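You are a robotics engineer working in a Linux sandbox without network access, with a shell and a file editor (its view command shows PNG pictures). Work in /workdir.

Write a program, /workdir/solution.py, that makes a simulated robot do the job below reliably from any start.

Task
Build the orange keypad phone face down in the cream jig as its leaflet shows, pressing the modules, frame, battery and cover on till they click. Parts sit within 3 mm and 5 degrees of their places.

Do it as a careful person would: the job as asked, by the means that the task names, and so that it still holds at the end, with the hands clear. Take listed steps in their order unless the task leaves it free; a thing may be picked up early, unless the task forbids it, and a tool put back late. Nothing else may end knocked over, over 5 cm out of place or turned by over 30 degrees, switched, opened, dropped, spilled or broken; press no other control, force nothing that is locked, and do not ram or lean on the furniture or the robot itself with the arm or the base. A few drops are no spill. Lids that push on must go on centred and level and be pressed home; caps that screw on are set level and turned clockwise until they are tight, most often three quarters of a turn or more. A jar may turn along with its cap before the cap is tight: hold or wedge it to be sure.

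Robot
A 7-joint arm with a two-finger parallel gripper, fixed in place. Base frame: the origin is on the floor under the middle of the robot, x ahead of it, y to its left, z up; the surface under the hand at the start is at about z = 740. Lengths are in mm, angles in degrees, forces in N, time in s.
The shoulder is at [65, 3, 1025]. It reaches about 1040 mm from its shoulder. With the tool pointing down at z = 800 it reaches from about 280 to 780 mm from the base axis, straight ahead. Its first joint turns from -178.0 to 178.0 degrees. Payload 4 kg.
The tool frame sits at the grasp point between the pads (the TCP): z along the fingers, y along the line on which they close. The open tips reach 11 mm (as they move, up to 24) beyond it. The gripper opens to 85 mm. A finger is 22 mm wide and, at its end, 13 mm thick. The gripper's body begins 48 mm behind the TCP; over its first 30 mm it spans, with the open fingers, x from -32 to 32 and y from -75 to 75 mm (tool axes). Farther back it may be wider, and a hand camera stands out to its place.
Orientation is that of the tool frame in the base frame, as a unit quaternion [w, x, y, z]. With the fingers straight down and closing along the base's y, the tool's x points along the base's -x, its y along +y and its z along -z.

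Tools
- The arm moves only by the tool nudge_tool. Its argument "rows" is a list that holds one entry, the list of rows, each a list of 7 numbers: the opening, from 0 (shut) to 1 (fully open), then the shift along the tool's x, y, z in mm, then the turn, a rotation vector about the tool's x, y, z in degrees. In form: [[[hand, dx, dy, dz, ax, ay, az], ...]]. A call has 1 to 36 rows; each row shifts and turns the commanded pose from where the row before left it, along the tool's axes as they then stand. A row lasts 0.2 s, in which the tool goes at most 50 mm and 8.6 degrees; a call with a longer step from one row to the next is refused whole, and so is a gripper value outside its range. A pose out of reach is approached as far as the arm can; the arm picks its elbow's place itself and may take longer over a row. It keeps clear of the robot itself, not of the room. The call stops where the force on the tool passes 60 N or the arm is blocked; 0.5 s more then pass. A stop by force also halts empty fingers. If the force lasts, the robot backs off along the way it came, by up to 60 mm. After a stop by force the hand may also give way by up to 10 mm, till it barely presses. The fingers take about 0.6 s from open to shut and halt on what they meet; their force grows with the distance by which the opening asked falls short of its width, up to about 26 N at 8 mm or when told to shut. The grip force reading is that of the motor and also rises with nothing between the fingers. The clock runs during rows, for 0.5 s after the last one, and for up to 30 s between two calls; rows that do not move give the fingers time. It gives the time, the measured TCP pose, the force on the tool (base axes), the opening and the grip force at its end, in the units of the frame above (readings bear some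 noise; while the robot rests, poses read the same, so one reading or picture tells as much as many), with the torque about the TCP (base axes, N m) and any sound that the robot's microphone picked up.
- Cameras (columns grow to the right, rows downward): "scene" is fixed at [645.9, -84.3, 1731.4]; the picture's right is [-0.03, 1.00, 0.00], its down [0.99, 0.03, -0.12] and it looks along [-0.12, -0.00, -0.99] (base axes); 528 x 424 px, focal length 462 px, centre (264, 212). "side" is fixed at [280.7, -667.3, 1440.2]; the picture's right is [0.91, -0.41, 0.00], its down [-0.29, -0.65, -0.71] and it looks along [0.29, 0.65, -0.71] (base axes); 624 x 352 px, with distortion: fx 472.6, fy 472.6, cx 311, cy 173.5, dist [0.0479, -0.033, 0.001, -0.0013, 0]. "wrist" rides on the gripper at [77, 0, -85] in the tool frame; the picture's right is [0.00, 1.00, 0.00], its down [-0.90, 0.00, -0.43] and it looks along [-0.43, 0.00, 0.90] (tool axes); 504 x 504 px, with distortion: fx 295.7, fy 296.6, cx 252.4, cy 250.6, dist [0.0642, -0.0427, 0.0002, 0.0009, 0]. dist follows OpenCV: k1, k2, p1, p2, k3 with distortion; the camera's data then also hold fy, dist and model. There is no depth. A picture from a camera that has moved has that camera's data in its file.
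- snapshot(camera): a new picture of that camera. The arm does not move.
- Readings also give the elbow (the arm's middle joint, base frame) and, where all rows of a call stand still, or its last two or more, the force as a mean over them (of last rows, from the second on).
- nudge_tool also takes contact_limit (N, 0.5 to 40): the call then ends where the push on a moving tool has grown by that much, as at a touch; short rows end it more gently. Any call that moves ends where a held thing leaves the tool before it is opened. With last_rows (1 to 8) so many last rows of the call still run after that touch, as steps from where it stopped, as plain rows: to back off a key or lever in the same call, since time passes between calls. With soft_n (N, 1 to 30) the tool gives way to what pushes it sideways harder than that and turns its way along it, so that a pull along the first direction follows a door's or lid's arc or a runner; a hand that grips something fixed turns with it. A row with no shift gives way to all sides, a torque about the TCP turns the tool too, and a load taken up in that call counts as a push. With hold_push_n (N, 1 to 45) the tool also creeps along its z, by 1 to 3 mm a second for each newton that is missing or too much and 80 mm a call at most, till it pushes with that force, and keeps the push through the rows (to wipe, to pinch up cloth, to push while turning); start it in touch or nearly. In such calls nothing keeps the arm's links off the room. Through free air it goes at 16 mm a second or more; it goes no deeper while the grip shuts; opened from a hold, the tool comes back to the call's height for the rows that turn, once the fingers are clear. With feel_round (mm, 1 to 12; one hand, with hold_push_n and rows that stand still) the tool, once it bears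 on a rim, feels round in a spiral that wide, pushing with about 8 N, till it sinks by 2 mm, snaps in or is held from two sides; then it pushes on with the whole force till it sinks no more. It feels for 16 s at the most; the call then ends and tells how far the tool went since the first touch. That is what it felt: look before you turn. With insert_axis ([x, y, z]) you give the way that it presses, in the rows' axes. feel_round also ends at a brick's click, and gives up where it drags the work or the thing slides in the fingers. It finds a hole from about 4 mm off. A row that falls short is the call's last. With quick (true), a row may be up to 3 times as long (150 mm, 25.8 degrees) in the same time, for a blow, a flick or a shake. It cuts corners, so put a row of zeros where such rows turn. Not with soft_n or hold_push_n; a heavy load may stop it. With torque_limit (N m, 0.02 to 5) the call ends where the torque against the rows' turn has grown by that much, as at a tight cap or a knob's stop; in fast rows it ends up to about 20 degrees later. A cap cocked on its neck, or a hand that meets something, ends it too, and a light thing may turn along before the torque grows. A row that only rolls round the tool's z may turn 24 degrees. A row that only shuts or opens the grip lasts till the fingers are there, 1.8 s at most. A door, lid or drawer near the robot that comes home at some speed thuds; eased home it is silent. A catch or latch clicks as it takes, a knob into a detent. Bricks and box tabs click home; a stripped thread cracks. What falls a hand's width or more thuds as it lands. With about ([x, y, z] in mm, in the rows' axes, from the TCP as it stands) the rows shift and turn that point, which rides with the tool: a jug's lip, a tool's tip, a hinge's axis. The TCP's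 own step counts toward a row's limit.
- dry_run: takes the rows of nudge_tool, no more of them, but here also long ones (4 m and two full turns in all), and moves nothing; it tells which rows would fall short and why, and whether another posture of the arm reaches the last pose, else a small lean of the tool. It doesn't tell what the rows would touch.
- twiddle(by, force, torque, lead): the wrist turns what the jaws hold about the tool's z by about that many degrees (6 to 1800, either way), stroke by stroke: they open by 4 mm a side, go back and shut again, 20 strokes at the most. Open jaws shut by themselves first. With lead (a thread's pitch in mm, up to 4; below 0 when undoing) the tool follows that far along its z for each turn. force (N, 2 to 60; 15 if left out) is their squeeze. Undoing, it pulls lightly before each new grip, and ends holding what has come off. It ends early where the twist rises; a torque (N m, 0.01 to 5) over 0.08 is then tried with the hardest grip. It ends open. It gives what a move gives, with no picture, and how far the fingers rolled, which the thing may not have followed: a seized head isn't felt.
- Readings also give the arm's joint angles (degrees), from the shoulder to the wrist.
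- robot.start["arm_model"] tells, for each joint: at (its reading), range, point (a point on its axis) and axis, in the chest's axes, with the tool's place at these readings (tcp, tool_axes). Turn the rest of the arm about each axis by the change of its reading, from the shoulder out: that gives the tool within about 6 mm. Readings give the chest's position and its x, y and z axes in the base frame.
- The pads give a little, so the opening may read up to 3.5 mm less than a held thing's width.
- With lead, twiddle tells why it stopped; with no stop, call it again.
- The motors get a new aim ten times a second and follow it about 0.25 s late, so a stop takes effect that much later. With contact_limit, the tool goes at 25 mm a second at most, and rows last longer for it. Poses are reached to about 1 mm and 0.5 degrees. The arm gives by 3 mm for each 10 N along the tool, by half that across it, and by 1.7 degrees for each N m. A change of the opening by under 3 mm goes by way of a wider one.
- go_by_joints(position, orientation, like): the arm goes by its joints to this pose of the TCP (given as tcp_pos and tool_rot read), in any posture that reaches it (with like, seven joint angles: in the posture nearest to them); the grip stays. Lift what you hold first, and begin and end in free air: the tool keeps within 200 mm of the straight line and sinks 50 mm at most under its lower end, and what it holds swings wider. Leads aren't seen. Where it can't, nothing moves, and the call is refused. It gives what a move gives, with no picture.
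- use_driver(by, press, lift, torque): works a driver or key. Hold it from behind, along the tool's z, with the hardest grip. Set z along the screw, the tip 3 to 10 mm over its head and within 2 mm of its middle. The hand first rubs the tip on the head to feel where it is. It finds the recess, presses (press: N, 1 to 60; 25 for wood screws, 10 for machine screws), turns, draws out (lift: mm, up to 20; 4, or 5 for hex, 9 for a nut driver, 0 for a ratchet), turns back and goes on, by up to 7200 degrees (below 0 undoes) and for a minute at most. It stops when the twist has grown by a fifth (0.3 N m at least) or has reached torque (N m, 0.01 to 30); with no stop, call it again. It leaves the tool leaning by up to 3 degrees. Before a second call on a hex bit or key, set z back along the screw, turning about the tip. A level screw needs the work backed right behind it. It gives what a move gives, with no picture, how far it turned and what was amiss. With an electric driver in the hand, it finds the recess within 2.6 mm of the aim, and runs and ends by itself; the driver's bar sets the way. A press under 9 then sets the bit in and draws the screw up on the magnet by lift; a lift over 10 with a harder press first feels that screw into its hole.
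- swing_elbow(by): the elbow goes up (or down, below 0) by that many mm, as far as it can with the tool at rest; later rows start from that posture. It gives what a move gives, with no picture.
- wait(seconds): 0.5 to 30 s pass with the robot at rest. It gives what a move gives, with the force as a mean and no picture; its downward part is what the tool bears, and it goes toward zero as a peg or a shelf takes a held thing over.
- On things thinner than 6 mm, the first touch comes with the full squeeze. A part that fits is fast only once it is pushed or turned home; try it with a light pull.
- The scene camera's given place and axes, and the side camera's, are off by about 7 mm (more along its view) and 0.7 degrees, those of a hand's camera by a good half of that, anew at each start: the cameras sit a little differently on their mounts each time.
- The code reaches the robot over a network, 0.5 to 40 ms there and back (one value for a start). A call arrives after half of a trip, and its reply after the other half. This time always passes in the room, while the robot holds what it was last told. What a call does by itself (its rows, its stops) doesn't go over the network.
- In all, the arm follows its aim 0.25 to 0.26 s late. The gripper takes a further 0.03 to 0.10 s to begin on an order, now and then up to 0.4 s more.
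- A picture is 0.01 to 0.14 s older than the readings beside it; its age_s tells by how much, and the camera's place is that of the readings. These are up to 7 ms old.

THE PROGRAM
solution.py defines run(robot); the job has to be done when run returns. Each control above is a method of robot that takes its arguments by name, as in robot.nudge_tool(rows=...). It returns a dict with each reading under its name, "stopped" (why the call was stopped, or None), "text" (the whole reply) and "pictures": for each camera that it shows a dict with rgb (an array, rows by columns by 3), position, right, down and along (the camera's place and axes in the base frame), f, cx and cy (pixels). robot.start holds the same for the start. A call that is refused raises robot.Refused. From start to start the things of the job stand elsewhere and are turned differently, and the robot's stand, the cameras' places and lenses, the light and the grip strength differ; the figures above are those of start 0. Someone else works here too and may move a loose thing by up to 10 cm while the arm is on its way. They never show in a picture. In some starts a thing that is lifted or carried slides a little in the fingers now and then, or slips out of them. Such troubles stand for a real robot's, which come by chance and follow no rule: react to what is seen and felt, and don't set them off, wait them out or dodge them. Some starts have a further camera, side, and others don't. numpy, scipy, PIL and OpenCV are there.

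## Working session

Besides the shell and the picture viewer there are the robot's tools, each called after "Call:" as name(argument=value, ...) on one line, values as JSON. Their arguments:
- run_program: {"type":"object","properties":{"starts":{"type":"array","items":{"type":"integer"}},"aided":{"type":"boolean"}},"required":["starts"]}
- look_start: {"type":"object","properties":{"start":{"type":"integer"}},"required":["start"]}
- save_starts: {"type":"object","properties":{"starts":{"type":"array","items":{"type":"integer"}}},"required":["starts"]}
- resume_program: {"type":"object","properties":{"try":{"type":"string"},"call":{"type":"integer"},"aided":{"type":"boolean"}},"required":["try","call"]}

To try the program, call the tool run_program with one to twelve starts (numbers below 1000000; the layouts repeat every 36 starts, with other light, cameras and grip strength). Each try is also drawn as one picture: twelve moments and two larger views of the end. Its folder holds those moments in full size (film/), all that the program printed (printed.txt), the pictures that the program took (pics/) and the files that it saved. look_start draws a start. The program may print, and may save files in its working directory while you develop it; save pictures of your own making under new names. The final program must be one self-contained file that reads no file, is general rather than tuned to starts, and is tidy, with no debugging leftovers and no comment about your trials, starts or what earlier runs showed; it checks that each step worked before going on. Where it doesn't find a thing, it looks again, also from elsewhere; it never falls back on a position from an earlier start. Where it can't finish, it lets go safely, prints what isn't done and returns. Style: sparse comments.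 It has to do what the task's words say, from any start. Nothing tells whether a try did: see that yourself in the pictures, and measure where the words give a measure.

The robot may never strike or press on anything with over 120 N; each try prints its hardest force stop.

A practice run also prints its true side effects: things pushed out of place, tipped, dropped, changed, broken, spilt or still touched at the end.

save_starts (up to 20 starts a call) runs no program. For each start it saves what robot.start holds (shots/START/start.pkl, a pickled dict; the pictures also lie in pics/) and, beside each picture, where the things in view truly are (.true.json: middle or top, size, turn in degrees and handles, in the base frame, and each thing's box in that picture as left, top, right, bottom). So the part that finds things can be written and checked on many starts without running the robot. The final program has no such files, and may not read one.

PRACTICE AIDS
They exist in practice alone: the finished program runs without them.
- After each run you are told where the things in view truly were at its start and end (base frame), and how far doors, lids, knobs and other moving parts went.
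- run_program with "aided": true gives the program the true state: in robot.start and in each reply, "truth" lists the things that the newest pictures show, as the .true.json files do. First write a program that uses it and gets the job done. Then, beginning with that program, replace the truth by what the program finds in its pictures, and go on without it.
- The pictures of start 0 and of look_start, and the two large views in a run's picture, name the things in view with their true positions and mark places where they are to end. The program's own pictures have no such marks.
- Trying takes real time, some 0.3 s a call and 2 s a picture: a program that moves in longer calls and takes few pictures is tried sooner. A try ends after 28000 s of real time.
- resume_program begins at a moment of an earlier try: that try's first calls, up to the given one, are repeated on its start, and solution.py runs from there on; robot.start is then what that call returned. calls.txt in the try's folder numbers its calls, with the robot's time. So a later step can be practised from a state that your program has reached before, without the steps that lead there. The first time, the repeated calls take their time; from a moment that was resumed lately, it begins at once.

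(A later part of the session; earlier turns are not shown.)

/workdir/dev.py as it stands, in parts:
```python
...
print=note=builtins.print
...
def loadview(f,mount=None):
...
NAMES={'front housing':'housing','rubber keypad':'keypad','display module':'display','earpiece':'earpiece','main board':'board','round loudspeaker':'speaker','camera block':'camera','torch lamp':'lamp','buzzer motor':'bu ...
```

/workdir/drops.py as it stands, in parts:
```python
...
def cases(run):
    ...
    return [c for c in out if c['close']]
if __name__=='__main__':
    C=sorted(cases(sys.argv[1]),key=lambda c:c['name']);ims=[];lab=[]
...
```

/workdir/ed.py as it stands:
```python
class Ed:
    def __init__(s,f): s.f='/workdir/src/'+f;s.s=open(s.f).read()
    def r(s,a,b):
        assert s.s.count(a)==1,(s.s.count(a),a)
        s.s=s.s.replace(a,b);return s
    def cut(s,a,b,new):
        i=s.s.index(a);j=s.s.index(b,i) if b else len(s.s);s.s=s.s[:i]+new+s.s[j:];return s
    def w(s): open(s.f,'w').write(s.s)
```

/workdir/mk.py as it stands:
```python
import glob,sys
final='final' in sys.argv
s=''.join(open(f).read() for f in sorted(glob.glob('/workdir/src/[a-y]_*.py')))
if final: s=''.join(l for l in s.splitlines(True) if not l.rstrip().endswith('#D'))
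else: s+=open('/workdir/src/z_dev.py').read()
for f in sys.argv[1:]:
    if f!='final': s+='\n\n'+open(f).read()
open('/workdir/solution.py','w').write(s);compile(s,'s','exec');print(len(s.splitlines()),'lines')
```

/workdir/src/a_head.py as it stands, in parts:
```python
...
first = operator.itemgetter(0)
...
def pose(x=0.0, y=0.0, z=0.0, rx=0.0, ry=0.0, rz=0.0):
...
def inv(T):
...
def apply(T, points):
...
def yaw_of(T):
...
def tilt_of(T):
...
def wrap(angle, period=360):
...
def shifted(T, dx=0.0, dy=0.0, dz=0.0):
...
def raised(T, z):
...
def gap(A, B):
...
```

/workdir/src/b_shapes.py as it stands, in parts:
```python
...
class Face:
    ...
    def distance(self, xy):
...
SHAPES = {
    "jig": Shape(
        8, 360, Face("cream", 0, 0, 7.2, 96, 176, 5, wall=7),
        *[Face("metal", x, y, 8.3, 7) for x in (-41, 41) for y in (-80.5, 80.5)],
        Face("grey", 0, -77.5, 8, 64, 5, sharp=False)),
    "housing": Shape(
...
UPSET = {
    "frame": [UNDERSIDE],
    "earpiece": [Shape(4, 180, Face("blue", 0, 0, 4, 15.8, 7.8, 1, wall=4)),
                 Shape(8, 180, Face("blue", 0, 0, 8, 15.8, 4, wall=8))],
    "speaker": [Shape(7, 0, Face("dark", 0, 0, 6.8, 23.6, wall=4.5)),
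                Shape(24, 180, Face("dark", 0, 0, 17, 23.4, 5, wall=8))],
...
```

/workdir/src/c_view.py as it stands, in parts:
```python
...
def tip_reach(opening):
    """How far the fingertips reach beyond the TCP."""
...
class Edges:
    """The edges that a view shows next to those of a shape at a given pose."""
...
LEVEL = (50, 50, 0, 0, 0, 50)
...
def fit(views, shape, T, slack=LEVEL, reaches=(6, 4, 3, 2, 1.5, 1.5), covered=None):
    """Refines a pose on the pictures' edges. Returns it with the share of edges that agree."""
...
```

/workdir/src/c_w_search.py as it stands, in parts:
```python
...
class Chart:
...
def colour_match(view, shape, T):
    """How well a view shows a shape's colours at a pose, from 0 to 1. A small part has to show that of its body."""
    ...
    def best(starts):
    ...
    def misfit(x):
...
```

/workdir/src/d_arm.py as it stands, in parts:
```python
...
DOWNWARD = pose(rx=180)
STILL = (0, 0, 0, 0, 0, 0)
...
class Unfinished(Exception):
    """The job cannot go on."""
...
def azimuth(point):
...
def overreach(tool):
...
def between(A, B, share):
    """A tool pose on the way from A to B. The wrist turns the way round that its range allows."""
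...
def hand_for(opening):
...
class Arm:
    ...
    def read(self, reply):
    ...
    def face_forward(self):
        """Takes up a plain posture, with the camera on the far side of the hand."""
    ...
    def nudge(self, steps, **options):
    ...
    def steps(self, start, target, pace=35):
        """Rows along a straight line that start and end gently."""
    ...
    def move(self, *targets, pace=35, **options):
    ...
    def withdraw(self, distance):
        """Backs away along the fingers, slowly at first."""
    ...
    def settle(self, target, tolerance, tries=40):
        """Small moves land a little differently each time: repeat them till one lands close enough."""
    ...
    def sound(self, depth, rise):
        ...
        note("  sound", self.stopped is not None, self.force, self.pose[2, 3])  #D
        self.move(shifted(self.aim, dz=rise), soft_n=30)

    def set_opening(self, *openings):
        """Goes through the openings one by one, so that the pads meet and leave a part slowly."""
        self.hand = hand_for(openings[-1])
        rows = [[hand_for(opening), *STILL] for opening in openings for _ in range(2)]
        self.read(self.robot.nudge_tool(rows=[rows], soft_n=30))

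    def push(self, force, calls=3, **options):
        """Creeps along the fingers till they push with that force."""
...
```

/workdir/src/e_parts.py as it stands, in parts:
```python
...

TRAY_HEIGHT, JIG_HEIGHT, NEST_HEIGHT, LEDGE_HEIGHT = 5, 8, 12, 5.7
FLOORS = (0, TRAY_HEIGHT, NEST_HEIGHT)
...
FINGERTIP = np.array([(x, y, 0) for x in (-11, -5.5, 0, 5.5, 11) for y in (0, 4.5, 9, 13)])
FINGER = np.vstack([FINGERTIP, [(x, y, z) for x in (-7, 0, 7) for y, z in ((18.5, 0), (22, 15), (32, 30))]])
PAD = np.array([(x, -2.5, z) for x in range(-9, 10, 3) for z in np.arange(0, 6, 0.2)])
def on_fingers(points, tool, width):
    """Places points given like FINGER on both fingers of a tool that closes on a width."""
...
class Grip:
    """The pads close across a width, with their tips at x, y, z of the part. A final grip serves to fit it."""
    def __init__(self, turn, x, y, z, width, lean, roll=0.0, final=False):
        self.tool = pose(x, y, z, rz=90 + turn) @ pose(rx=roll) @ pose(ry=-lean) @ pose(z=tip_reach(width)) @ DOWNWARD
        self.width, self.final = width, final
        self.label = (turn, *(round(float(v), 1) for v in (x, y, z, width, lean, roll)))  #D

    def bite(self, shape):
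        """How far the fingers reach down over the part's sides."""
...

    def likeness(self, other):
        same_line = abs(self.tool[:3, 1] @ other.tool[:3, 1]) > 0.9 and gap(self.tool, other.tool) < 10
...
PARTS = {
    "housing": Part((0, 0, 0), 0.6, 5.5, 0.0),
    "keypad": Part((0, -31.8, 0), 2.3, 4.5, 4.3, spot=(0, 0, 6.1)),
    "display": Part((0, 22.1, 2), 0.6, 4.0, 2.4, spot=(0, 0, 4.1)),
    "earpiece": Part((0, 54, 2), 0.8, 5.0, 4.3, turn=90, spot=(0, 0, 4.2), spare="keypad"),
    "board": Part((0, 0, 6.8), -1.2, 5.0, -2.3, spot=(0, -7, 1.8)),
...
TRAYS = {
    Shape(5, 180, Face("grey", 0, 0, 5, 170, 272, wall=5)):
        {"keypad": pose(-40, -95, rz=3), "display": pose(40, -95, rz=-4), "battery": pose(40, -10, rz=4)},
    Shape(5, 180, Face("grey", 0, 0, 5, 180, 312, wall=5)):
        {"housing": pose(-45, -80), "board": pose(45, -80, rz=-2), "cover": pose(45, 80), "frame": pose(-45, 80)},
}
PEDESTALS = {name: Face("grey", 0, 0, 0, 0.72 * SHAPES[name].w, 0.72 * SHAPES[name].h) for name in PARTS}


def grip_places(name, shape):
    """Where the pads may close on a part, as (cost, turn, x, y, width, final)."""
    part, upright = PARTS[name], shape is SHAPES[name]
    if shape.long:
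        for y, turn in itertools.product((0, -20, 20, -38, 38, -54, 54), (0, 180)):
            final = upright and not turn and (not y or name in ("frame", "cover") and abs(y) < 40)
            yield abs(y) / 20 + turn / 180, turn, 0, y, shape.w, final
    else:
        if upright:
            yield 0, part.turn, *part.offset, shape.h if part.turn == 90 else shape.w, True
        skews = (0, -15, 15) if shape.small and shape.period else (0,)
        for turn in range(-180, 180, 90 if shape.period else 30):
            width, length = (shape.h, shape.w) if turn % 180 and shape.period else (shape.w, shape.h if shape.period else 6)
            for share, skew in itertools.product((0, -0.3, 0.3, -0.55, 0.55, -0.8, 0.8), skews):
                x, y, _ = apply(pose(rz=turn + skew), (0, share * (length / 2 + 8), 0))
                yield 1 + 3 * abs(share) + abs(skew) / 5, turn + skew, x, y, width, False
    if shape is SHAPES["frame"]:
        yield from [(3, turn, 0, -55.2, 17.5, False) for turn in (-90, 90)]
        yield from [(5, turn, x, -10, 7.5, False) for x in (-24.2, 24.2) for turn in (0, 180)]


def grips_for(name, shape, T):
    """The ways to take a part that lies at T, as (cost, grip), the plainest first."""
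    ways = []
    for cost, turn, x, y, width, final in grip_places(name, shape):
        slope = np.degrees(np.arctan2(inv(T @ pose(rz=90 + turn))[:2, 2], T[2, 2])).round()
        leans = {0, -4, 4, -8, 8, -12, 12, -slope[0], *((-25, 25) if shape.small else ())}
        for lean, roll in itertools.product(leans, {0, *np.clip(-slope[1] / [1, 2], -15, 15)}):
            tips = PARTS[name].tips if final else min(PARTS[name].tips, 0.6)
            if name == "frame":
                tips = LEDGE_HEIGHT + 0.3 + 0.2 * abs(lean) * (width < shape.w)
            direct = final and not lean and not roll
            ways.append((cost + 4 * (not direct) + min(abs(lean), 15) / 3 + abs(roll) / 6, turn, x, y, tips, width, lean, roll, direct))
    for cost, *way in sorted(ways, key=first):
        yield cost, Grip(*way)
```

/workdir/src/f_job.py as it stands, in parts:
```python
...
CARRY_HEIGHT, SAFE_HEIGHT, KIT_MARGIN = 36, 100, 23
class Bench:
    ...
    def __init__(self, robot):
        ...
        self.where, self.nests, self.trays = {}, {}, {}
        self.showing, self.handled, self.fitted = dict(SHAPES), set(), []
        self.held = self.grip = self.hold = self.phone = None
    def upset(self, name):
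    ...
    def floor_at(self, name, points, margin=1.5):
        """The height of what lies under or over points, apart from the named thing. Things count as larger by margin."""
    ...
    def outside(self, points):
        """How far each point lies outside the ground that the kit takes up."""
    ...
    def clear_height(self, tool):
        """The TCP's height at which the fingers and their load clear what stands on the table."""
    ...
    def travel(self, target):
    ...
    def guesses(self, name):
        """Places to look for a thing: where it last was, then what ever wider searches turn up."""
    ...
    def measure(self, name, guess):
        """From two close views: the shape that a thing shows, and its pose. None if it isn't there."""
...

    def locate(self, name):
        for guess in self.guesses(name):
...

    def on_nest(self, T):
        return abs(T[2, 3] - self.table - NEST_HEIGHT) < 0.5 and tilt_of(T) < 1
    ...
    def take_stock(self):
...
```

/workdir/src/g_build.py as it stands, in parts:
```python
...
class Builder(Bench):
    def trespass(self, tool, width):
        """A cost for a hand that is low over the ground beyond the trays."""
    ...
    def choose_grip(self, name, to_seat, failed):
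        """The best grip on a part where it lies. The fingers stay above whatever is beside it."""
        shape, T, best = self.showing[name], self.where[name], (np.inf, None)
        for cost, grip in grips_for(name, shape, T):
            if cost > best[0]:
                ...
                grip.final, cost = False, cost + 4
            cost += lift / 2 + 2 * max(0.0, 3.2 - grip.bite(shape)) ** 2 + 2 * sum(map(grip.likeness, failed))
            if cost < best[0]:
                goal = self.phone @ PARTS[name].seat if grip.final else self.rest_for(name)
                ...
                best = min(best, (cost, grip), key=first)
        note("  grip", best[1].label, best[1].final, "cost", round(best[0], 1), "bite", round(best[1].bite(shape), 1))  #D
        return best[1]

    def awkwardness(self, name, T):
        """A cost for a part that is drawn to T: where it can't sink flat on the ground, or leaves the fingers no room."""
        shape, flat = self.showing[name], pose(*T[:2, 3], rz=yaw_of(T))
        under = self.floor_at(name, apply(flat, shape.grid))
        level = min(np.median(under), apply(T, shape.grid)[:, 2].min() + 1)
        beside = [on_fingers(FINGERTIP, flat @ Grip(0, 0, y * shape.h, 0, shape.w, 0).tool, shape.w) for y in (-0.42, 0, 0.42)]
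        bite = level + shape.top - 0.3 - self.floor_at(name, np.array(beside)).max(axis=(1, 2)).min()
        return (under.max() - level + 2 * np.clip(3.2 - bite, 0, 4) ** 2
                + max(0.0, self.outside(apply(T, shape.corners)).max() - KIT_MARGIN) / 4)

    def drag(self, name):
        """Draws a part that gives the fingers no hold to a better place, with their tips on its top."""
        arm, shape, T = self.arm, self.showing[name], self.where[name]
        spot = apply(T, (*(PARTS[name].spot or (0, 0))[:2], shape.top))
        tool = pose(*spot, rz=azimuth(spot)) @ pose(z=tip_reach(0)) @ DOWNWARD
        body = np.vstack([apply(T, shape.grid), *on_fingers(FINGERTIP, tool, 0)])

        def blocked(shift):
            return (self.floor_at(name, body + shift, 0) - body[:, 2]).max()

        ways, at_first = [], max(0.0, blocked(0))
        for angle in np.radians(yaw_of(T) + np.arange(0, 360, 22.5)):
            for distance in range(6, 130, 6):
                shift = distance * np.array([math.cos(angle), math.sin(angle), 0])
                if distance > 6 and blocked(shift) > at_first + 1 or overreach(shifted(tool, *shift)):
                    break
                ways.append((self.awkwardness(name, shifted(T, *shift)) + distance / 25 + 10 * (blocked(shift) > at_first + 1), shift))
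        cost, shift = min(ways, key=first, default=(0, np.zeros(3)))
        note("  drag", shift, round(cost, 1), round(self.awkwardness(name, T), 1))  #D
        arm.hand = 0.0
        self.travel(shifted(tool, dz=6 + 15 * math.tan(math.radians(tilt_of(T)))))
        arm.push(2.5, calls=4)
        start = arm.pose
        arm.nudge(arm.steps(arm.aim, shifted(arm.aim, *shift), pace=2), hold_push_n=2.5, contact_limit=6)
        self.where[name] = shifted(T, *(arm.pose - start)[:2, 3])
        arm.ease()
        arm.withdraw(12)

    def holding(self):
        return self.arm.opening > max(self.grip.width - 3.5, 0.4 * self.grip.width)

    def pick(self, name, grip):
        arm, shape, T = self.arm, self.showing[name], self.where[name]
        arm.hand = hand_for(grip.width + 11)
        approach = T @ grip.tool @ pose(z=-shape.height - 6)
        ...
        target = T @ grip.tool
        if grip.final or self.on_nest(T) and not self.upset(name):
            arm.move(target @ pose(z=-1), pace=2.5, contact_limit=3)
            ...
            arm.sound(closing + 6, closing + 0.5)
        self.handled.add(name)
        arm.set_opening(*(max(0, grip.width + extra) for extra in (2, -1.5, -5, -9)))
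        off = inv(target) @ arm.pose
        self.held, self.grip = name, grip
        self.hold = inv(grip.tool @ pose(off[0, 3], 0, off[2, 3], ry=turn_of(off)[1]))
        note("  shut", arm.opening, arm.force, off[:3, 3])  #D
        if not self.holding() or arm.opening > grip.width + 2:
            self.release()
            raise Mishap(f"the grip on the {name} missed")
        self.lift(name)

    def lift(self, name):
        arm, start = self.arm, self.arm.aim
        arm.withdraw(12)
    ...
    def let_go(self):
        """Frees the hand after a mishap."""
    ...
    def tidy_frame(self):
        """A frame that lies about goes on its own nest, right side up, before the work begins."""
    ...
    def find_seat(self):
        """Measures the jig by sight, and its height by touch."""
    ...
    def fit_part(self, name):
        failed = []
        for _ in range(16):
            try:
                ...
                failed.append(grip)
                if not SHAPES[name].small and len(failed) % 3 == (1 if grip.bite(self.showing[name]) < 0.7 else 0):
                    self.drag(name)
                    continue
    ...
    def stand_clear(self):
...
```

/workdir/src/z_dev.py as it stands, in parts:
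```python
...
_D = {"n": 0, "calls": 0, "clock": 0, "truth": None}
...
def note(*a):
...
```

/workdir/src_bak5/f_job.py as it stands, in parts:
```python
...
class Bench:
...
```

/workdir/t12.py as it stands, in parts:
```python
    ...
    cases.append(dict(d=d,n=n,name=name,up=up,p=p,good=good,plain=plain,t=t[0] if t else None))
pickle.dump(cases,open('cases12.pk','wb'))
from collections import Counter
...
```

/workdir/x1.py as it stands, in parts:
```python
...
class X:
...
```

```bash
cd /workdir && cat > t13.py <<'E'
from drops import *
import dev
dev.note=lambda *a:None
class Fake(Bench):
    def __init__(s,views):
        s.table=740.;s.tray=pose(rz=-90);s.where={};s.showing=dict(SHAPES);s.nests={};s.trays={};s.views=list(views)
    def look(s,*a,**k): return s.views.pop(0)
def stats(V,sh,T):
    o=[]
    for v in V:
        e=Edges(v,sh,T,2);ok=(np.abs(e.misfit(T))<1)&(e.weight>0)
        o.append((colour_match(v,sh,T),(e.weight*ok)[e.owner==0].mean() if len(ok) else 0))
    return np.array(o).T
def allcases():
    out=[]
    for c in pickle.load(open('cases12.pk','rb')):
        if not c['plain']: out.append((c['name'],bool(c['good']),[f"{c['d']}/{k:03d}.pkl" for k in (c['n']-1,c['n'])],pose(*c['p'][:3])))
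    for c in sorted(cases('027'),key=lambda c:c['name']):
        t=[x for x in loadview(c['close'][-1]).truth if NAMES.get(x['name'])==c['name']][0];g=t['centre']
        out.append((c['name'],True,c['close'],pose(g[0]+3,g[1]-3,746)))
    return sorted(out,key=lambda c:c[:2])
if __name__=='__main__':
  for i,(n,good,F,G) in enumerate(allcases()):
    V=[loadview(f) for f in F]
    r=Fake(V).measure(n,G)
    if r: s=stats(V,*r);print(i,n[:4],good,([SHAPES[n]]+UPSET[n]).index(r[0]),'col',s[0],'edge',s[1],round(r[1][2,3]),round(tilt_of(r[1])))
    else: print(i,n[:4],good,None)
E
time python t13.py
```

```text
0 buzz False None
1 buzz False None
2 buzz False None
3 buzz False None
4 buzz False None
5 buzz False None
6 buzz False None
7 buzz False None
8 buzz False None
9 buzz False None
10 buzz True 1 col [0.98 0.82] edge [0.52 0.76] 740 0
11 buzz True 1 col [0.18 0.73] edge [0.5  0.65] 740 0
12 buzz True 1 col [0.23 0.74] edge [0.5  0.61] 740 0
13 buzz True 1 col [0.28 0.76] edge [0.5  0.65] 740 0
14 buzz True 1 col [0.21 0.7 ] edge [0.5  0.61] 740 0
15 buzz True 0 col [0.91 0.08] edge [0.83 0.23] 740 0
16 buzz True 2 col [0.7  0.74] edge [0.76 0.79] 740 0
17 buzz True 1 col [0.64 0.54] edge [0.99 0.55] 752 0
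18 buzz True 0 col [0.88 0.89] edge [0.45 0.9 ] 745 0
19 buzz True 0 col [0.88 0.89] edge [0.62 0.65] 745 0
20 buzz True 0 col [0.89 0.89] edge [0.29 0.89] 745 0
21 buzz True 0 col [0.62 0.6 ] edge [0.63 0.87] 745 0
22 buzz True 0 col [0.87 0.84] edge [0.79 0.71] 745 0
23 buzz True 0 col [0.81 0.82] edge [0.67 0.82] 740 0
24 buzz True 1 col [0.66 0.83] edge [0.7  0.49] 740 0
25 buzz True 0 col [0.58 0.86] edge [0.8  0.35] 740 0
26 buzz True 0 col [0.87 0.83] edge [0.78 0.63] 745 0
27 buzz True 0 col [0.73 0.85] edge [0.7  0.45] 752 0
28 came False 1 col [0.54 0.32] edge [0.37 0.47] 745 0
29 came False 2 col [0.97 0.97] edge [0.44 0.55] 742 26
30 came False 2 col [0.56 0.97] edge [0.37 0.55] 740 0
31 came False 2 col [0.54 0.97] edge [0.37 0.45] 740 0
32 came False 2 col [0.55 0.97] edge [0.4  0.43] 740 0
33 came False 2 col [0.56 0.97] edge [0.37 0.52] 740 0
34 came False 2 col [0.57 0.98] edge [0.37 0.51] 740 0
35 came False 2 col [0.53 0.99] edge [0.37 0.47] 740 0
36 came False 2 col [0.59 0.98] edge [0.37 0.47] 740 0
37 came False 2 col [0.54 0.98] edge [0.4  0.46] 740 0
38 came False 2 col [0.58 0.97] edge [0.36 0.5 ] 740 0
39 came False 2 col [0.58 0.97] edge [0.39 0.51] 740 0
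40 came False 2 col [0.58 0.98] edge [0.37 0.49] 740 0
41 came False 2 col [0.56 0.98] edge [0.4  0.48] 740 0
42 came False 2 col [0.56 0.98] edge [0.39 0.51] 740 0
43 came True 0 col [0.84 0.87] edge [0.89 0.7 ] 753 0
44 came True 0 col [0.66 0.98] edge [1.   0.75] 745 0
45 came True 0 col [0.58 0.56] edge [0.92 0.9 ] 745 0
46 came True 2 col [0.83 0.9 ] edge [0.77 0.43] 745 0
47 came True 0 col [0.68 0.8 ] edge [0.98 0.85] 745 0
48 came True 1 col [0.76 0.9 ] edge [0.76 0.46] 745 0
49 came True 0 col [0.7  0.99] edge [0.73 0.64] 752 0
50 came True 1 col [0.93 0.9 ] edge [0.87 0.78] 745 0
51 came True 0 col [0.49 0.98] edge [0.87 0.77] 745 0
52 earp True 0 col [0.56 0.87] edge [0.9 0.5] 740 0
53 earp True 2 col [0.88 0.84] edge [0.96 0.78] 743 21
54 earp True 2 col [0.83 0.82] edge [0.93 0.8 ] 743 26
55 earp True 1 col [0.69 0.95] edge [0.4  0.96] 752 0
56 earp True 0 col [0.54 0.62] edge [0.62 0.81] 745 0
57 earp True 0 col [0.71 0.79] edge [0.76 0.78] 751 49
58 earp True 2 col [0.83 0.94] edge [0.57 0.58] 745 0
59 earp True 1 col [0.76 0.92] edge [0.74 0.69] 745 0
60 earp True 0 col [0.51 0.48] edge [0.6  0.74] 740 0
61 earp True 0 col [0.87 0.63] edge [0.63 0.64] 752 0
62 earp True 0 col [0.65 0.61] edge [0.69 0.52] 752 0
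63 lamp True 0 col [0.89 0.11] edge [1.   0.64] 745 0
64 lamp True 0 col [0.98 0.72] edge [1. 1.] 745 0
65 lamp True 0 col [0.62 0.56] edge [1.   0.67] 745 0
66 lamp True 0 col [0.88 0.36] edge [1.  0.8] 745 0
67 lamp True 0 col [0.93 0.9 ] edge [1. 1.] 745 0
68 lamp True 2 col [0.68 0.64] edge [0.54 0.71] 745 0
69 lamp True 0 col [0.89 0.72] edge [0.97 0.71] 752 0
70 lamp True 2 col [0.48 0.51] edge [0.34 0.58] 745 0
71 lamp True 1 col [0.62 0.7 ] edge [0.54 0.69] 748 0
72 lamp True 1 col [0.4  0.72] edge [0.52 0.75] 747 0
73 spea False None
74 spea False 2 col [0.92 0.4 ] edge [0.5  0.44] 740 0
75 spea False 2 col [0.92 0.41] edge [0.49 0.44] 740 0
76 spea False 2 col [0.85 0.96] edge [0.28 0.46] 748 0
77 spea False 2 col [0.91 0.81] edge [0.13 0.76] 745 0
78 spea False None
79 spea False None
80 spea False 2 col [0.93 0.84] edge [0.45 0.51] 740 0
81 spea False None
82 spea False 2 col [0.86 0.85] edge [0.19 0.54] 740 0
83 spea False 2 col [0.78 0.86] edge [0.22 0.86] 751 0
84 spea False 2 col [0.54 0.  ] edge [0.49 0.35] 742 0
85 spea False 2 col [0.88 0.85] edge [0.44 0.85] 745 0
86 spea False 2 col [0.85 0.42] edge [0.63 0.45] 739 17
87 spea True 2 col [0.75 0.94] edge [0.38 0.4 ] 745 0
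88 spea True 0 col [0.89 0.98] edge [0.68 0.39] 748 0
89 spea True 0 col [0.59 0.5 ] edge [0.7  0.43] 752 0
90 spea True 0 col [0.91 0.97] edge [0.38 0.2 ] 752 0
91 spea True 0 col [0.96 0.95] edge [0.6  0.59] 752 0
92 spea True 1 col [0.72 0.95] edge [0.86 0.6 ] 745 0
93 spea True None
94 spea True 0 col [0.91 0.97] edge [0.59 0.41] 745 0
95 spea True 0 col [0.91 0.92] edge [0.57 0.31] 752 0
96 spea True 0 col [0.91 0.97] edge [0.86 0.44] 745 0
real	8m10.967s
user	7m32.846s
sys	0m0.980s
```

```bash
cd /workdir && python - <<'E'
from ed import Ed
e=Ed('e_parts.py')
e.r("((18.5, 0), (22, 15), (32, 30))","((15, 0), (22, 15), (32, 30))")
e.r('''        self.width, self.final = width, final
''','''        self.width, self.final, self.tight = width, final, False
''')
e.cut('    def bite(self, shape):','    def likeness','''    def bite(self, shape, top):
        """How far the fingers reach down over sides that end at top."""
        pads = on_fingers(PAD, self.tool, self.width)
        touching = (shape.distance(pads[..., :2]) < 0) & (pads[..., 2] < top)
        return float((touching * PAD[:, 2]).max(axis=1).min())

''')
e.r('''PEDESTALS = {''','''# What else the fingers can close on, where a part's two edges are out of reach: turn, x, y, width, foot and top.
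HANDLES = {
    "housing": [(90, 0, -59.9, 8.2, -1.2, 1.9), (0, -23.4, -32, 9.3, -1.2, 1.9), (0, 23.4, -32, 9.3, -1.2, 1.9)],
    "board": [(0, 0, 26.6, 28.4, 1.2, 2.6), (0, 0, -6.9, 27.8, 1.2, 2.3)],
    "frame": [(90, 0, -55.2, 17.5, 6, 12.2), (0, -24.2, -10, 7.5, 6, 12.2), (0, 24.2, -10, 7.5, 6, 12.2)],
}
PEDESTALS = {''')
e.r("TRAY_HEIGHT, JIG_HEIGHT, NEST_HEIGHT, LEDGE_HEIGHT = 5, 8, 12, 5.7","TRAY_HEIGHT, JIG_HEIGHT, NEST_HEIGHT = 5, 8, 12")
e.cut('def grip_places(name, shape):',None,'''def grip_places(name, shape):
    """Where the pads may close on a part, as (cost, turn, x, y, width, foot, top, final)."""
    part, upright = PARTS[name], shape is SHAPES[name]
    if shape.long:
        for y, turn in itertools.product((0, -20, 20, -38, 38, -54, 54), (0, 180)):
            final = upright and not turn and (not y or name in ("frame", "cover") and abs(y) < 40)
            yield abs(y) / 20 + turn / 180, turn, 0, y, shape.w, part.tips, shape.top, final
    else:
        if upright:
            yield 0, part.turn, *part.offset, shape.h if part.turn == 90 else shape.w, part.tips, shape.top, True
        skews = (0, -15, 15) if shape.small and shape.period else (0,)
        for turn in range(-180, 180, 90 if shape.period else 30):
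            width, length = (shape.h, shape.w) if turn % 180 and shape.period else (shape.w, shape.h if shape.period else 6)
            for share, skew in itertools.product((0, -0.3, 0.3, -0.55, 0.55, -0.8, 0.8), skews):
                x, y, _ = apply(pose(rz=turn + skew), (0, share * (length / 2 + 8), 0))
                yield 1 + 3 * abs(share) + abs(skew) / 5, turn + skew, x, y, width, min(part.tips, 0.6), shape.top, False
    for (turn, *place), half_turn in itertools.product(HANDLES.get(name, ()) if upright else (), (0, -180)):
        yield 3 + (place[2] < 8), turn + half_turn, *place, False


def grips_for(name, shape, T):
    """The ways to take a part that lies at T, as (cost, grip, top of what it closes on), the plainest first."""
    ways = []
    for cost, turn, x, y, width, foot, top, final in grip_places(name, shape):
        slope = np.degrees(np.arctan2(inv(T @ pose(rz=90 + turn))[:2, 2], T[2, 2])).round()
        leans = {0, -4, 4, -8, 8, -12, 12, -slope[0], *((-25, 25) if shape.small else ())}
        for lean, roll in itertools.product(leans, {0, *np.clip(-slope[1] / [1, 2], -15, 15)}):
            within = shape.long and width < shape.w
            tips = foot + within * math.radians(11 * abs(lean) + (width / 2 + 13) * abs(roll))
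            direct = final and not lean and not roll
            ways.append((cost + 4 * (not direct) + min(abs(lean), 15) / 3 + abs(roll) / 6, top, turn, x, y, tips, width, lean, roll, direct))
    for cost, top, *way in sorted(ways, key=first):
        yield cost, Grip(*way), top
''')
e.w()

e=Ed('d_arm.py')
e.r('''        self.move(shifted(self.aim, dz=rise), soft_n=30)

    def set_opening(self, *openings):''','''        touched = bool(self.stopped)
        self.move(shifted(self.aim, dz=rise), soft_n=30)
        return touched

    def set_opening(self, *openings):''')
e.w()
E
grep -n "LEDGE" src/*.py; git status 2>/dev/null | head -1; sed -n '/def grips_for/,$p' src_bak7/e_parts.py | head -12
```

```text
def grips_for(name, shape, T):
    """The ways to take a part that lies at T, as (cost, grip), the plainest first."""
    ways = []
    for cost, turn, x, y, width, final in grip_places(name, shape):
        slope = np.degrees(np.arctan2(inv(T @ pose(rz=90 + turn))[:2, 2], T[2, 2])).round()
        leans = {0, -4, 4, -8, 8, -12, 12, -slope[0], *((-25, 25) if shape.small else ())}
        for lean, roll in itertools.product(leans, {0, *np.clip(-slope[1] / [1, 2], -15, 15)}):
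            tips = PARTS[name].tips if final else min(PARTS[name].tips, 0.6)
            if name == "frame":
                tips = LEDGE_HEIGHT + 0.3 + 0.2 * abs(lean) * (width < shape.w)
            direct = final and not lean and not roll
            ways.append((cost + 4 * (not direct) + min(abs(lean), 15) / 3 + abs(roll) / 6, turn, x, y, tips, width, lean, roll, direct))
```

```bash
cd /workdir && python - <<'E'
from ed import Ed
e=Ed('e_parts.py')
e.r("self.width, self.final, self.tight = width, final, False","self.width, self.final, self.depth = width, final, math.inf")
e.w()
e=Ed('d_arm.py')
e.r('''    def set_opening(self, *openings):''','''    def set_opening(self, *openings, bearing=False):''')
e.r('''        rows = [[hand_for(opening), *STILL] for opening in openings for _ in range(2)]
        self.read(self.robot.nudge_tool(rows=[rows], soft_n=30))
''','''        rows = [[hand_for(opening), *STILL] for opening in openings for _ in range(2 + 2 * bearing)]
        self.read(self.robot.nudge_tool(rows=[rows], **{"hold_push_n": 1.5} if bearing else {"soft_n": 30}))
        if bearing:
            self.aim = self.pose.copy()
''')
e.w()
e=Ed('g_build.py')
e.r("for cost, grip in grips_for(name, shape, T):","for cost, grip, top in grips_for(name, shape, T):")
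e.r('''            cost += lift / 2 + 2 * max(0.0, 3.2 - grip.bite(shape)) ** 2 + 2 * sum(map(grip.likeness, failed))
''','''            grip.depth = grip.bite(shape, top)
            cost += lift / 2 + 2 * max(0.0, 3.2 - grip.depth) ** 2 + 2 * sum(map(grip.likeness, failed))
''')
e.r('round(best[1].bite(shape), 1))','round(best[1].depth, 1))')
e.cut('    def awkwardness(self','    def holding(self):','''    def awkwardness(self, name, T):
        """A cost for a part that is pushed to T: where it can't sink flat on the ground, or leaves the fingers no room."""
        shape, flat = self.showing[name], pose(*T[:2, 3], rz=yaw_of(T))
        under = self.floor_at(name, apply(flat, shape.grid))
        level = min(np.median(under), apply(T, shape.grid)[:, 2].min() + 1)
        beside = [on_fingers(FINGER, flat @ Grip(0, 0, y * shape.h, 0, shape.w, 0).tool, shape.w) for y in (-0.38, 0, 0.38)]
        bite = level + shape.top - 0.3 - (self.floor_at(name, np.array(beside)) - FINGER[:, 2]).max(axis=(1, 2)).min()
        return ((under.max() - level) / 2 + 2 * np.clip(3.2 - bite, 0, 4) ** 2
                + max(0.0, self.outside(apply(T, shape.corners)).max() - KIT_MARGIN) / 4)

    def shoves(self, name):
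        """The ways to push a part along one of its axes with shut fingers, as (cost, tool, shift)."""
        shape, T = self.showing[name], self.where[name]
        body = apply(T, shape.grid)
        sunk = max(0.0, (self.floor_at(name, body, 0) - body[:, 2]).max())
        for turn, aside in itertools.product((0, 90, 180, 270), (0, -4, 4, -8, 8, -13, 13)):
            length = shape.h if turn % 180 else shape.w
            edge = apply(T @ pose(rz=turn), [(-length / 2, aside + dy, shape.top) for dy in (-8, 0, 8)])
            way = pose(rz=yaw_of(T) + turn)[:3, 0]
            heading = azimuth(edge[1]) + wrap(yaw_of(T) + turn - azimuth(edge[1]), 180)
            tool = pose(*edge[1] - 16 * way, rz=heading) @ pose(z=tip_reach(0)) @ DOWNWARD
            tips, level = on_fingers(FINGERTIP, tool, 0), 0.0
            for distance in range(0, 140, 7):
                shift = distance * way
                level = max(level, self.floor_at(name, tips + shift).max() + 0.8)
                overlap, start = edge[:, 2].max() - level, shifted(tool, dz=level - edge[1, 2])
                blocked = (self.floor_at(name, body + shift, 0) - body[:, 2]).max() > sunk + 1.5
                if overlap < 1 or blocked and distance > 7 or overreach(start) or overreach(shifted(start, *shift)):
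                    break
                if distance:
                    cost = distance / 25 + abs(aside) / 4 + 3 * max(0.0, 2.5 - overlap) + 10 * blocked + self.trespass(start, 0)
                    yield cost + self.awkwardness(name, shifted(T, *shift)), start, shift

    def shove(self, name):
        """Pushes a part that gives the fingers no hold to a better place."""
        arm, T = self.arm, self.where[name]
        cost, tool, shift = min(self.shoves(name), key=first, default=(0, None, None))
        if tool is None:
            return
        note("  shove", shift, S(tool @ DOWNWARD), round(cost, 1), round(self.awkwardness(name, T), 1))  #D
        way = shift / np.linalg.norm(shift)
        arm.hand = 0.0
        self.travel(shifted(tool, dz=20))
        arm.move(shifted(tool, dz=4), pace=2.5, contact_limit=3)
        arm.sound(5, 0.8)
        start = arm.pose
        arm.nudge(arm.steps(arm.aim, shifted(arm.aim, *shift + 5 * way), pace=3), contact_limit=5)
        self.where[name] = shifted(T, *(arm.pose - start)[:2, 3])
        arm.move(shifted(arm.aim, *-3 * way), soft_n=30, pace=2)
        arm.withdraw(20)

''')
e.cut('''        if grip.final or self.on_nest(T) and not self.upset(name):''','''        off = inv(target) @ arm.pose''','''        self.handled.add(name)
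        if grip.final or self.on_nest(T) and not self.upset(name):
            arm.move(target @ pose(z=-1), pace=2.5, contact_limit=3)
            arm.settle(target, (1.0, 0.7, 0.4))
            arm.set_opening(*(max(0, grip.width + extra) for extra in (2, -1.5, -5, -9)))
        else:
            self.grope(target, grip)
''')
e.r('''    def pick(self, name, grip):
        arm, shape, T = self.arm, self.showing[name], self.where[name]
''','''    def grope(self, target, grip):
        """Feels for the ground beside a part and shuts the fingers. On a thin edge they keep bearing on the ground."""
        arm = self.arm

        def sound(clearance):
            closing = (tip_reach(grip.width) - tip_reach(arm.opening)) * -target[2, 2]
            return arm.sound(max(0.0, arm.aim[2, 3] - target[2, 3]) + closing + 1, closing + clearance)

        arm.move(shifted(target, dz=5), pace=2.5, contact_limit=3)
        arm.settle(shifted(target, dz=5), (0.7, 0.7, 1.0))
        touched = sound(0.5)
        arm.set_opening(grip.width + 2.5)
        bearing = touched and sound(0.5 * (grip.depth > 2.5)) and grip.depth <= 2.5
        if bearing:
            arm.push(1.5, calls=1)
        arm.set_opening(*(max(0, grip.width + extra) for extra in (-1, -5, -9)), bearing=bearing)

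    def pick(self, name, grip):
        arm, shape, T = self.arm, self.showing[name], self.where[name]
        self.misses.append(T)
''')
e.r('''        self.lift(name)

''','''        self.lift(name)
        self.misses.clear()

''')
e.r('''(1 if grip.bite(self.showing[name]) < 0.7 else 0):
                    self.drag(name)''','''(1 if grip.depth < 0.7 else 0):
                    self.shove(name)''')
e.r("for _ in range(16):","for _ in range(20):")
e.w()

e=Ed('f_job.py')
e.r("self.showing, self.handled, self.fitted = dict(SHAPES), set(), []","self.showing, self.handled, self.fitted, self.misses = dict(SHAPES), set(), [], []")
e.cut('    def locate(self, name):','    def on_nest(self, T):','''    def doubt(self, name, shape, T):
        """Upset modules look plain, and shadows pass for them: those that the fingers missed, or a third view denies, are in doubt."""
        if shape is SHAPES[name] or not shape.small:
            return 0.0
        doubt = sum(gap(T, place) < 12 for place in self.misses) / 2
        if shape.faces[0].colour == "dark" and doubt < 1:
            view = self.look(shape, T, 55 if T[1, 3] > 0 else -55, ahead=-0.1)
            seen, agree = fit([view], shape, T, LEVEL, (3, 2, 1.5))
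            note("  third", round(gap(seen, T), 1), round(agree, 2), round(colour_match(view, shape, seen), 2))  #D
            doubt += gap(seen, T) > 2.5 or agree < 0.45 or colour_match(view, shape, seen) < 0.62
        return doubt

    def locate(self, name):
        found = []
        for guess in self.guesses(name):
            result = all(gap(guess, T) > 8 for *_, T in found) and self.measure(name, guess)
            if result:
                found.append((self.doubt(name, *result), *result))
                if found[-1][0] < 1:
                    break
        if not found:
            raise Unfinished(f"the {name} is nowhere to be seen")
        _, self.showing[name], T = min(found, key=first)
        self.where[name] = T
        if name in self.nests and gap(T, self.nests[name]) < 5 and self.on_nest(T) and name not in self.handled:
            self.nests[name] = T
        note("  located", name, self.upset(name), S(T))  #D
        return T

''')
e.w()
E
cat > t11.py <<'E'
from dev import *
b=Builder.__new__(Builder);b.table=740.;b.tray=pose(550,-250,rz=-91);b.showing=dict(SHAPES);b.fitted=['housing','keypad'];b.handled=set()
trays=list(TRAYS);b.trays={trays[0]:pose(567.3,-136,740,rz=-76.8),trays[1]:pose(608.8,227.6,740,rz=-80.5)}
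b.nests={n:shifted(b.trays[s]@p,dz=12) for s,d in TRAYS.items() for n,p in d.items()}
for n,p in dict(earpiece=(-55,40,5),speaker=(-40,-20,0),camera=(0,70,6),lamp=(52,70,0),buzzer=(-55,90,-5)).items(): b.nests[n]=b.trays[trays[0]]@pose(p[0],p[1],12,rz=p[2])
b.where=dict(b.nests);b.where['frame']=shifted(b.nests['frame'],dz=-4.5);b.where['jig']=pose(565,35.3,740,rz=-90);b.phone=shifted(b.where['jig'],dz=8)
for n in PARTS:
    t0=time.time();b.choose_grip(n,True,[]);print(n,round(time.time()-t0,2))
def P(x,y,z,rx,ry,rz): return pose(x,y,z,rz=rz)@pose(rx=rx,ry=ry)
def test(n,T):
    print('==',n,S(T));b.where[n]=T;F=[]
    for k in range(3):
        t0=time.time();F.append(b.choose_grip(n,True,F))
    t1=time.time();W=sorted(b.shoves(n),key=first)
    print('  t',round(t1-t0,1),round(time.time()-t1,1),'now',round(b.awkwardness(n,T),1))
    for c,tool,sh in W[:2]: print('   shove',round(c,1),S(tool@pose(z=tip_reach(0))@DOWNWARD),sh)
test('housing',P(571,102,744,0,-8.5,-82))
for n in ('housing','keypad','display','earpiece'): b.where[n]=b.phone@PARTS[n].seat
test('board',P(561.85,90.56,747.76,-.6,-16.7,-81.73))
test('board',P(571.2,98.3,745.6,-1.4,-9.1,-80.33))
test('board',pose(725,45,740,rz=-90))
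for n in PARTS: b.where[n]=b.phone@PARTS[n].seat
test('cover',P(571,102,744,0,-8.5,-82))
test('cover',P(575,87,753.5,0,-28,-90))
E
python t11.py
```

```text
  grip (0, 0.0, 0.0, 0.6, 56.0, 0.0, 0.0) True cost 0.1 bite 3.8
housing 0.0
  grip (0, 0.0, 0.0, 2.3, 40.0, 0.0, 0.0) True cost 0.0 bite 3.6
keypad 0.0
  grip (0, 0.0, 0.0, 0.6, 40.0, 0.0, 0.0) True cost 0.0 bite 3.4
display 0.0
  grip (90, 0.0, 0.0, 0.8, 7.8, 0.0, 0.0) True cost 0.0 bite 3.2
earpiece 0.01
  grip (0, 0.0, 0.0, -1.2, 50.6, 0.0, 0.0) True cost 2.0 bite 2.2
board 0.0
  grip (0, 0.0, 0.0, 2.2, 23.4, 0.0, 0.0) True cost 2.0 bite 2.2
speaker 0.01
  grip (0, 0.0, 0.0, 0.7, 18.2, 0.0, 0.0) True cost 0.0 bite 3.4
buzzer 0.01
  grip (0, 0.0, 2.0, 1.9, 11.7, 0.0, 0.0) True cost 0.0 bite 3.6
camera 0.01
  grip (-55, 3.3, 2.3, 2.8, 13.3, 0.0, 0.0) True cost 0.5 bite 5.0
lamp 0.01
  grip (0, 0.0, 0.0, 6.0, 56.0, 0.0, 0.0) True cost 0.1 bite 5.8
frame 0.0
  grip (0, 0.0, 0.0, 5.4, 39.8, 0.0, 0.0) True cost 0.0 bite 3.4
battery 0.0
  grip (0, 0.0, 0.0, 0.8, 56.0, 0.0, 0.0) True cost 0.3 bite 2.8
cover 0.0
== housing (571.00 102.00 744.00 | 0.0 -8.5 -82.00)
  grip (90, 0.0, -59.9, 1.1, 8.2, -12.0, 0.0) False cost 11.7 bite 2.6
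  grip (-90, 0.0, -59.9, 1.1, 8.2, 12.0, 0.0) False cost 13.7 bite 2.6
  grip (0, 23.4, -32.0, 0.8, 9.3, -4.0, 4.0) False cost 17.2 bite 1.2
  t 0.6 1.8 now 35.6
   shove 6.4 (650.13 113.79 740.80 | -0.0 -0.0 8.00) [-69.32  -9.74   0.  ]
   shove 6.7 (650.13 113.79 740.80 | -0.0 -0.0 8.00) [-76.25 -10.72   0.  ]
== board (561.85 90.56 747.76 | -0.6 -16.7 -81.73)
  grip (0, 0.0, 26.6, 1.2, 28.4, 0.0, 0.0) False cost 15.1 bite 1.2
  grip (0, 0.0, -6.9, 1.2, 27.8, 0.0, 0.0) False cost 16.7 bite 1.0
  grip (0, 0.0, 26.6, 1.2, 28.4, 0.0, 0.0) False cost 19.1 bite 1.2
  t 0.4 0.8 now 38.2
   shove 19.3 (635.94 101.59 748.00 | -0.0 0.0 8.27) [-62.34  -9.06   0.  ]
   shove 19.6 (635.94 101.59 748.00 | -0.0 0.0 8.27) [-69.27 -10.07   0.  ]
== board (571.20 98.30 745.60 | -1.4 -9.1 -80.33)
  grip (0, 0.0, 26.6, 1.2, 28.4, 0.0, 0.0) False cost 15.0 bite 1.2
  grip (0, 0.0, -6.9, 1.2, 27.8, 0.0, 0.0) False cost 16.7 bite 1.0
  grip (0, 0.0, 26.6, 1.2, 28.4, 0.0, 0.0) False cost 19.0 bite 1.2
  t 1.6 0.6 now 38.2
   shove 38.2 (498.70 78.24 748.00 | -0.0 -0.0 9.67) [13.8   2.35  0.  ]
   shove 38.3 (498.03 82.13 748.00 | -0.0 -0.0 9.67) [13.8   2.35  0.  ]
== board (725.00 45.00 740.00 | 0.0 0.0 -90.00)
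  grip (0, 0.0, 0.0, -1.2, 50.6, 0.0, 0.0) False cost 16.3 bite 0.8
  grip (0, 0.0, -20.0, -1.2, 50.6, 0.0, 0.0) False cost 17.3 bite 0.8
  grip (0, 0.0, 26.6, 1.2, 28.4, 0.0, 0.0) False cost 18.0 bite 1.2
  t 0.2 0.1 now 12.3
== cover (571.00 102.00 744.00 | 0.0 -8.5 -82.00)
  grip (0, 0.0, 54.0, 0.8, 56.0, 0.0, 4.0) False cost 29.8 bite 0.0
  grip (0, 0.0, 0.0, 0.8, 56.0, 0.0, 0.0) False cost 32.1 bite 0.0
  grip (0, 0.0, 20.0, 0.8, 56.0, 0.0, 0.0) False cost 32.8 bite 0.0
  t 0.3 0.9 now 35.6
   shove 6.4 (650.14 113.69 740.80 | -0.0 0.0 8.00) [-69.32  -9.74   0.  ]
   shove 6.7 (650.14 113.69 740.80 | -0.0 0.0 8.00) [-76.25 -10.72   0.  ]
== cover (575.00 87.00 753.50 | 0.0 -28.0 -90.00)
  grip (0, 0.0, 0.0, 0.8, 56.0, 0.0, 0.0) False cost 27.6 bite 0.0
  grip (0, 0.0, 20.0, 0.8, 56.0, 0.0, 0.0) False cost 28.6 bite 0.0
  grip (0, 0.0, 38.0, 0.8, 56.0, 0.0, 0.0) False cost 29.5 bite 0.0
  t 0.3 1.0 now 44.6
   shove 8.6 (495.00 88.78 748.00 | -0.0 0.0 0.00) [126.   0.   0.]
   shove 8.9 (495.00 88.78 748.00 | -0.0 0.0 0.00) [133.   0.   0.]
```

```bash
cd /workdir && cat > x12.py <<'E'
NAMES={'front housing':'housing','rubber keypad':'keypad','display module':'display','earpiece':'earpiece','main board':'board','round loudspeaker':'speaker','camera block':'camera','torch lamp':'lamp','buzzer motor':'buzzer','middle frame':'frame','block battery':'battery','battery cover':'cover'}
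PLAN = dict(housing=3, board=4, frame=2, cover=4)
_np = note_picture
def note_picture(bench, reply):
    _np(bench, reply); _D["truth"] = reply.get("truth")
class Dropped(Exception): pass
class Dropper(Builder):
    left = 0
    def locate(self, name):
        T = super().locate(name)
        t = [x for x in _D["truth"] or [] if NAMES.get(x["name"]) == name]
        if t and name in self.handled: note("  TRUE", t[0]["centre"], t[0]["yaw"], t[0]["tilt"], t[0]["foot_top_z"])
        return T
    def travel(self, target):
        name = self.held
        if not name or self.phone is None or not self.left or not self.grip.final: return super().travel(target)
        arm = self.arm
        ends = arm.aim, target
        level = max(self.clear_height(between(*ends, share)) for share in np.linspace(0, 1, 9))
        P = [arm.aim, *[raised(tool, level) for tool in ends], target]
        rows = sum([arm.steps(a, b, 25) for a, b in zip(P, P[1:])], [])
        d = np.cumsum([np.linalg.norm(r[:3]) for r in rows])
        k = max(0, int(np.searchsorted(d, self.rng.uniform(0.15 * d[-1], d[-1] - 8))) - 1)
        if k + 4 > 36: return super().travel(target)
        h = hand_for(self.grip.width + 3.5)
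        rows = [[arm.hand if i < k else h, *map(float, r)] for i, r in enumerate((rows + [STILL] * 4)[:k + 4])]
        self.left -= 1
        arm.read(self.robot.nudge_tool(rows=[rows])); arm.aim = arm.pose.copy(); arm.hand = 0.0
        arm.read(self.robot.nudge_tool(rows=[[[0.0, 0, 0, -10, 0, 0, 0]] + [[0.0, *STILL]] * 2])); arm.aim = arm.pose.copy()
        note("  DROP", name, k, arm.opening)
        raise Dropped()
    def fit_part(self, name):
        if name not in PLAN: raise Dropped()
        self.left = PLAN[name]
        while True:
            try:
                return super().fit_part(name)
            except Dropped:
                self.let_go()
            except Unfinished as why:
                print("FAILED", why)
                if name in ("housing", "frame"): raise
                raise Dropped()
    def build(self):
        self.arm.face_forward(); self.take_stock(); self.tidy_frame(); self.find_seat()
        for name in PARTS:
            note("==", name)
            try: self.fit_part(name); self.fitted.append(name)
            except Dropped: pass
def print(*a):
    note("PRINT", *a)
    if "FAILED" in a or "Stopped" in a[0].__str__() or "built" in a[0].__str__(): builtins.print(*a)
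def run(robot):
    b = Dropper(robot)
    b.rng = np.random.default_rng(int(robot.start['pictures']['wrist']['rgb'].sum()))
    try:
        b.build(); print("built")
    except (Mishap, Unfinished, robot.Refused) as why:
        print(f"Stopped: {why}")
    b.stand_clear()
E
python mk.py x12.py; cat rec2.py
```

```text
1586 lines
import sys,glob,re
# one line per dropped part
for f in sorted(glob.glob(f'runs/{sys.argv[1]}*/log.txt')):
    L=open(f).read().splitlines();sec=[[]]
    for l in L:
        if ' == ' in l: sec.append([])
        sec[-1].append(l)
    for s in sec:
        ev=''
        for l in s:
            if 'DROP' in l: ev+='D'
            elif 'PRINT' in l:
                for k,c in (('left the tool','S'),('missed','m'),('force on','c'),('no longer','n'),('out of reach','r'),('slid in','l'),('slipped out','o'),('not home','h'),('not go in','g'),('caught more','W'),('FAILED',' FAIL'),('dropped',''),('built',''),('Stopped','')):
                    if k in l: ev+=c;break
                else: ev+='?'
            elif ' drag ' in l: ev+='~'
            elif ' down ' in l: ev+='v'
            elif ' cand ' in l and ' == ' in s[0]: ev+='w'
            elif 'located' in l and ' True ' in l: ev+='U'
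        t=[l.split('TRUE')[1] for l in s if 'TRUE' in l]
        if ev not in sys.argv[2].split(',') if len(sys.argv)>2 else 1: print(f.split('/')[1][9:],s[0].split()[-1] if ' == ' in s[0] else 'pre',ev,t[0] if t else '',int(s[-1].split()[0])-int(s[0].split()[0]))
```

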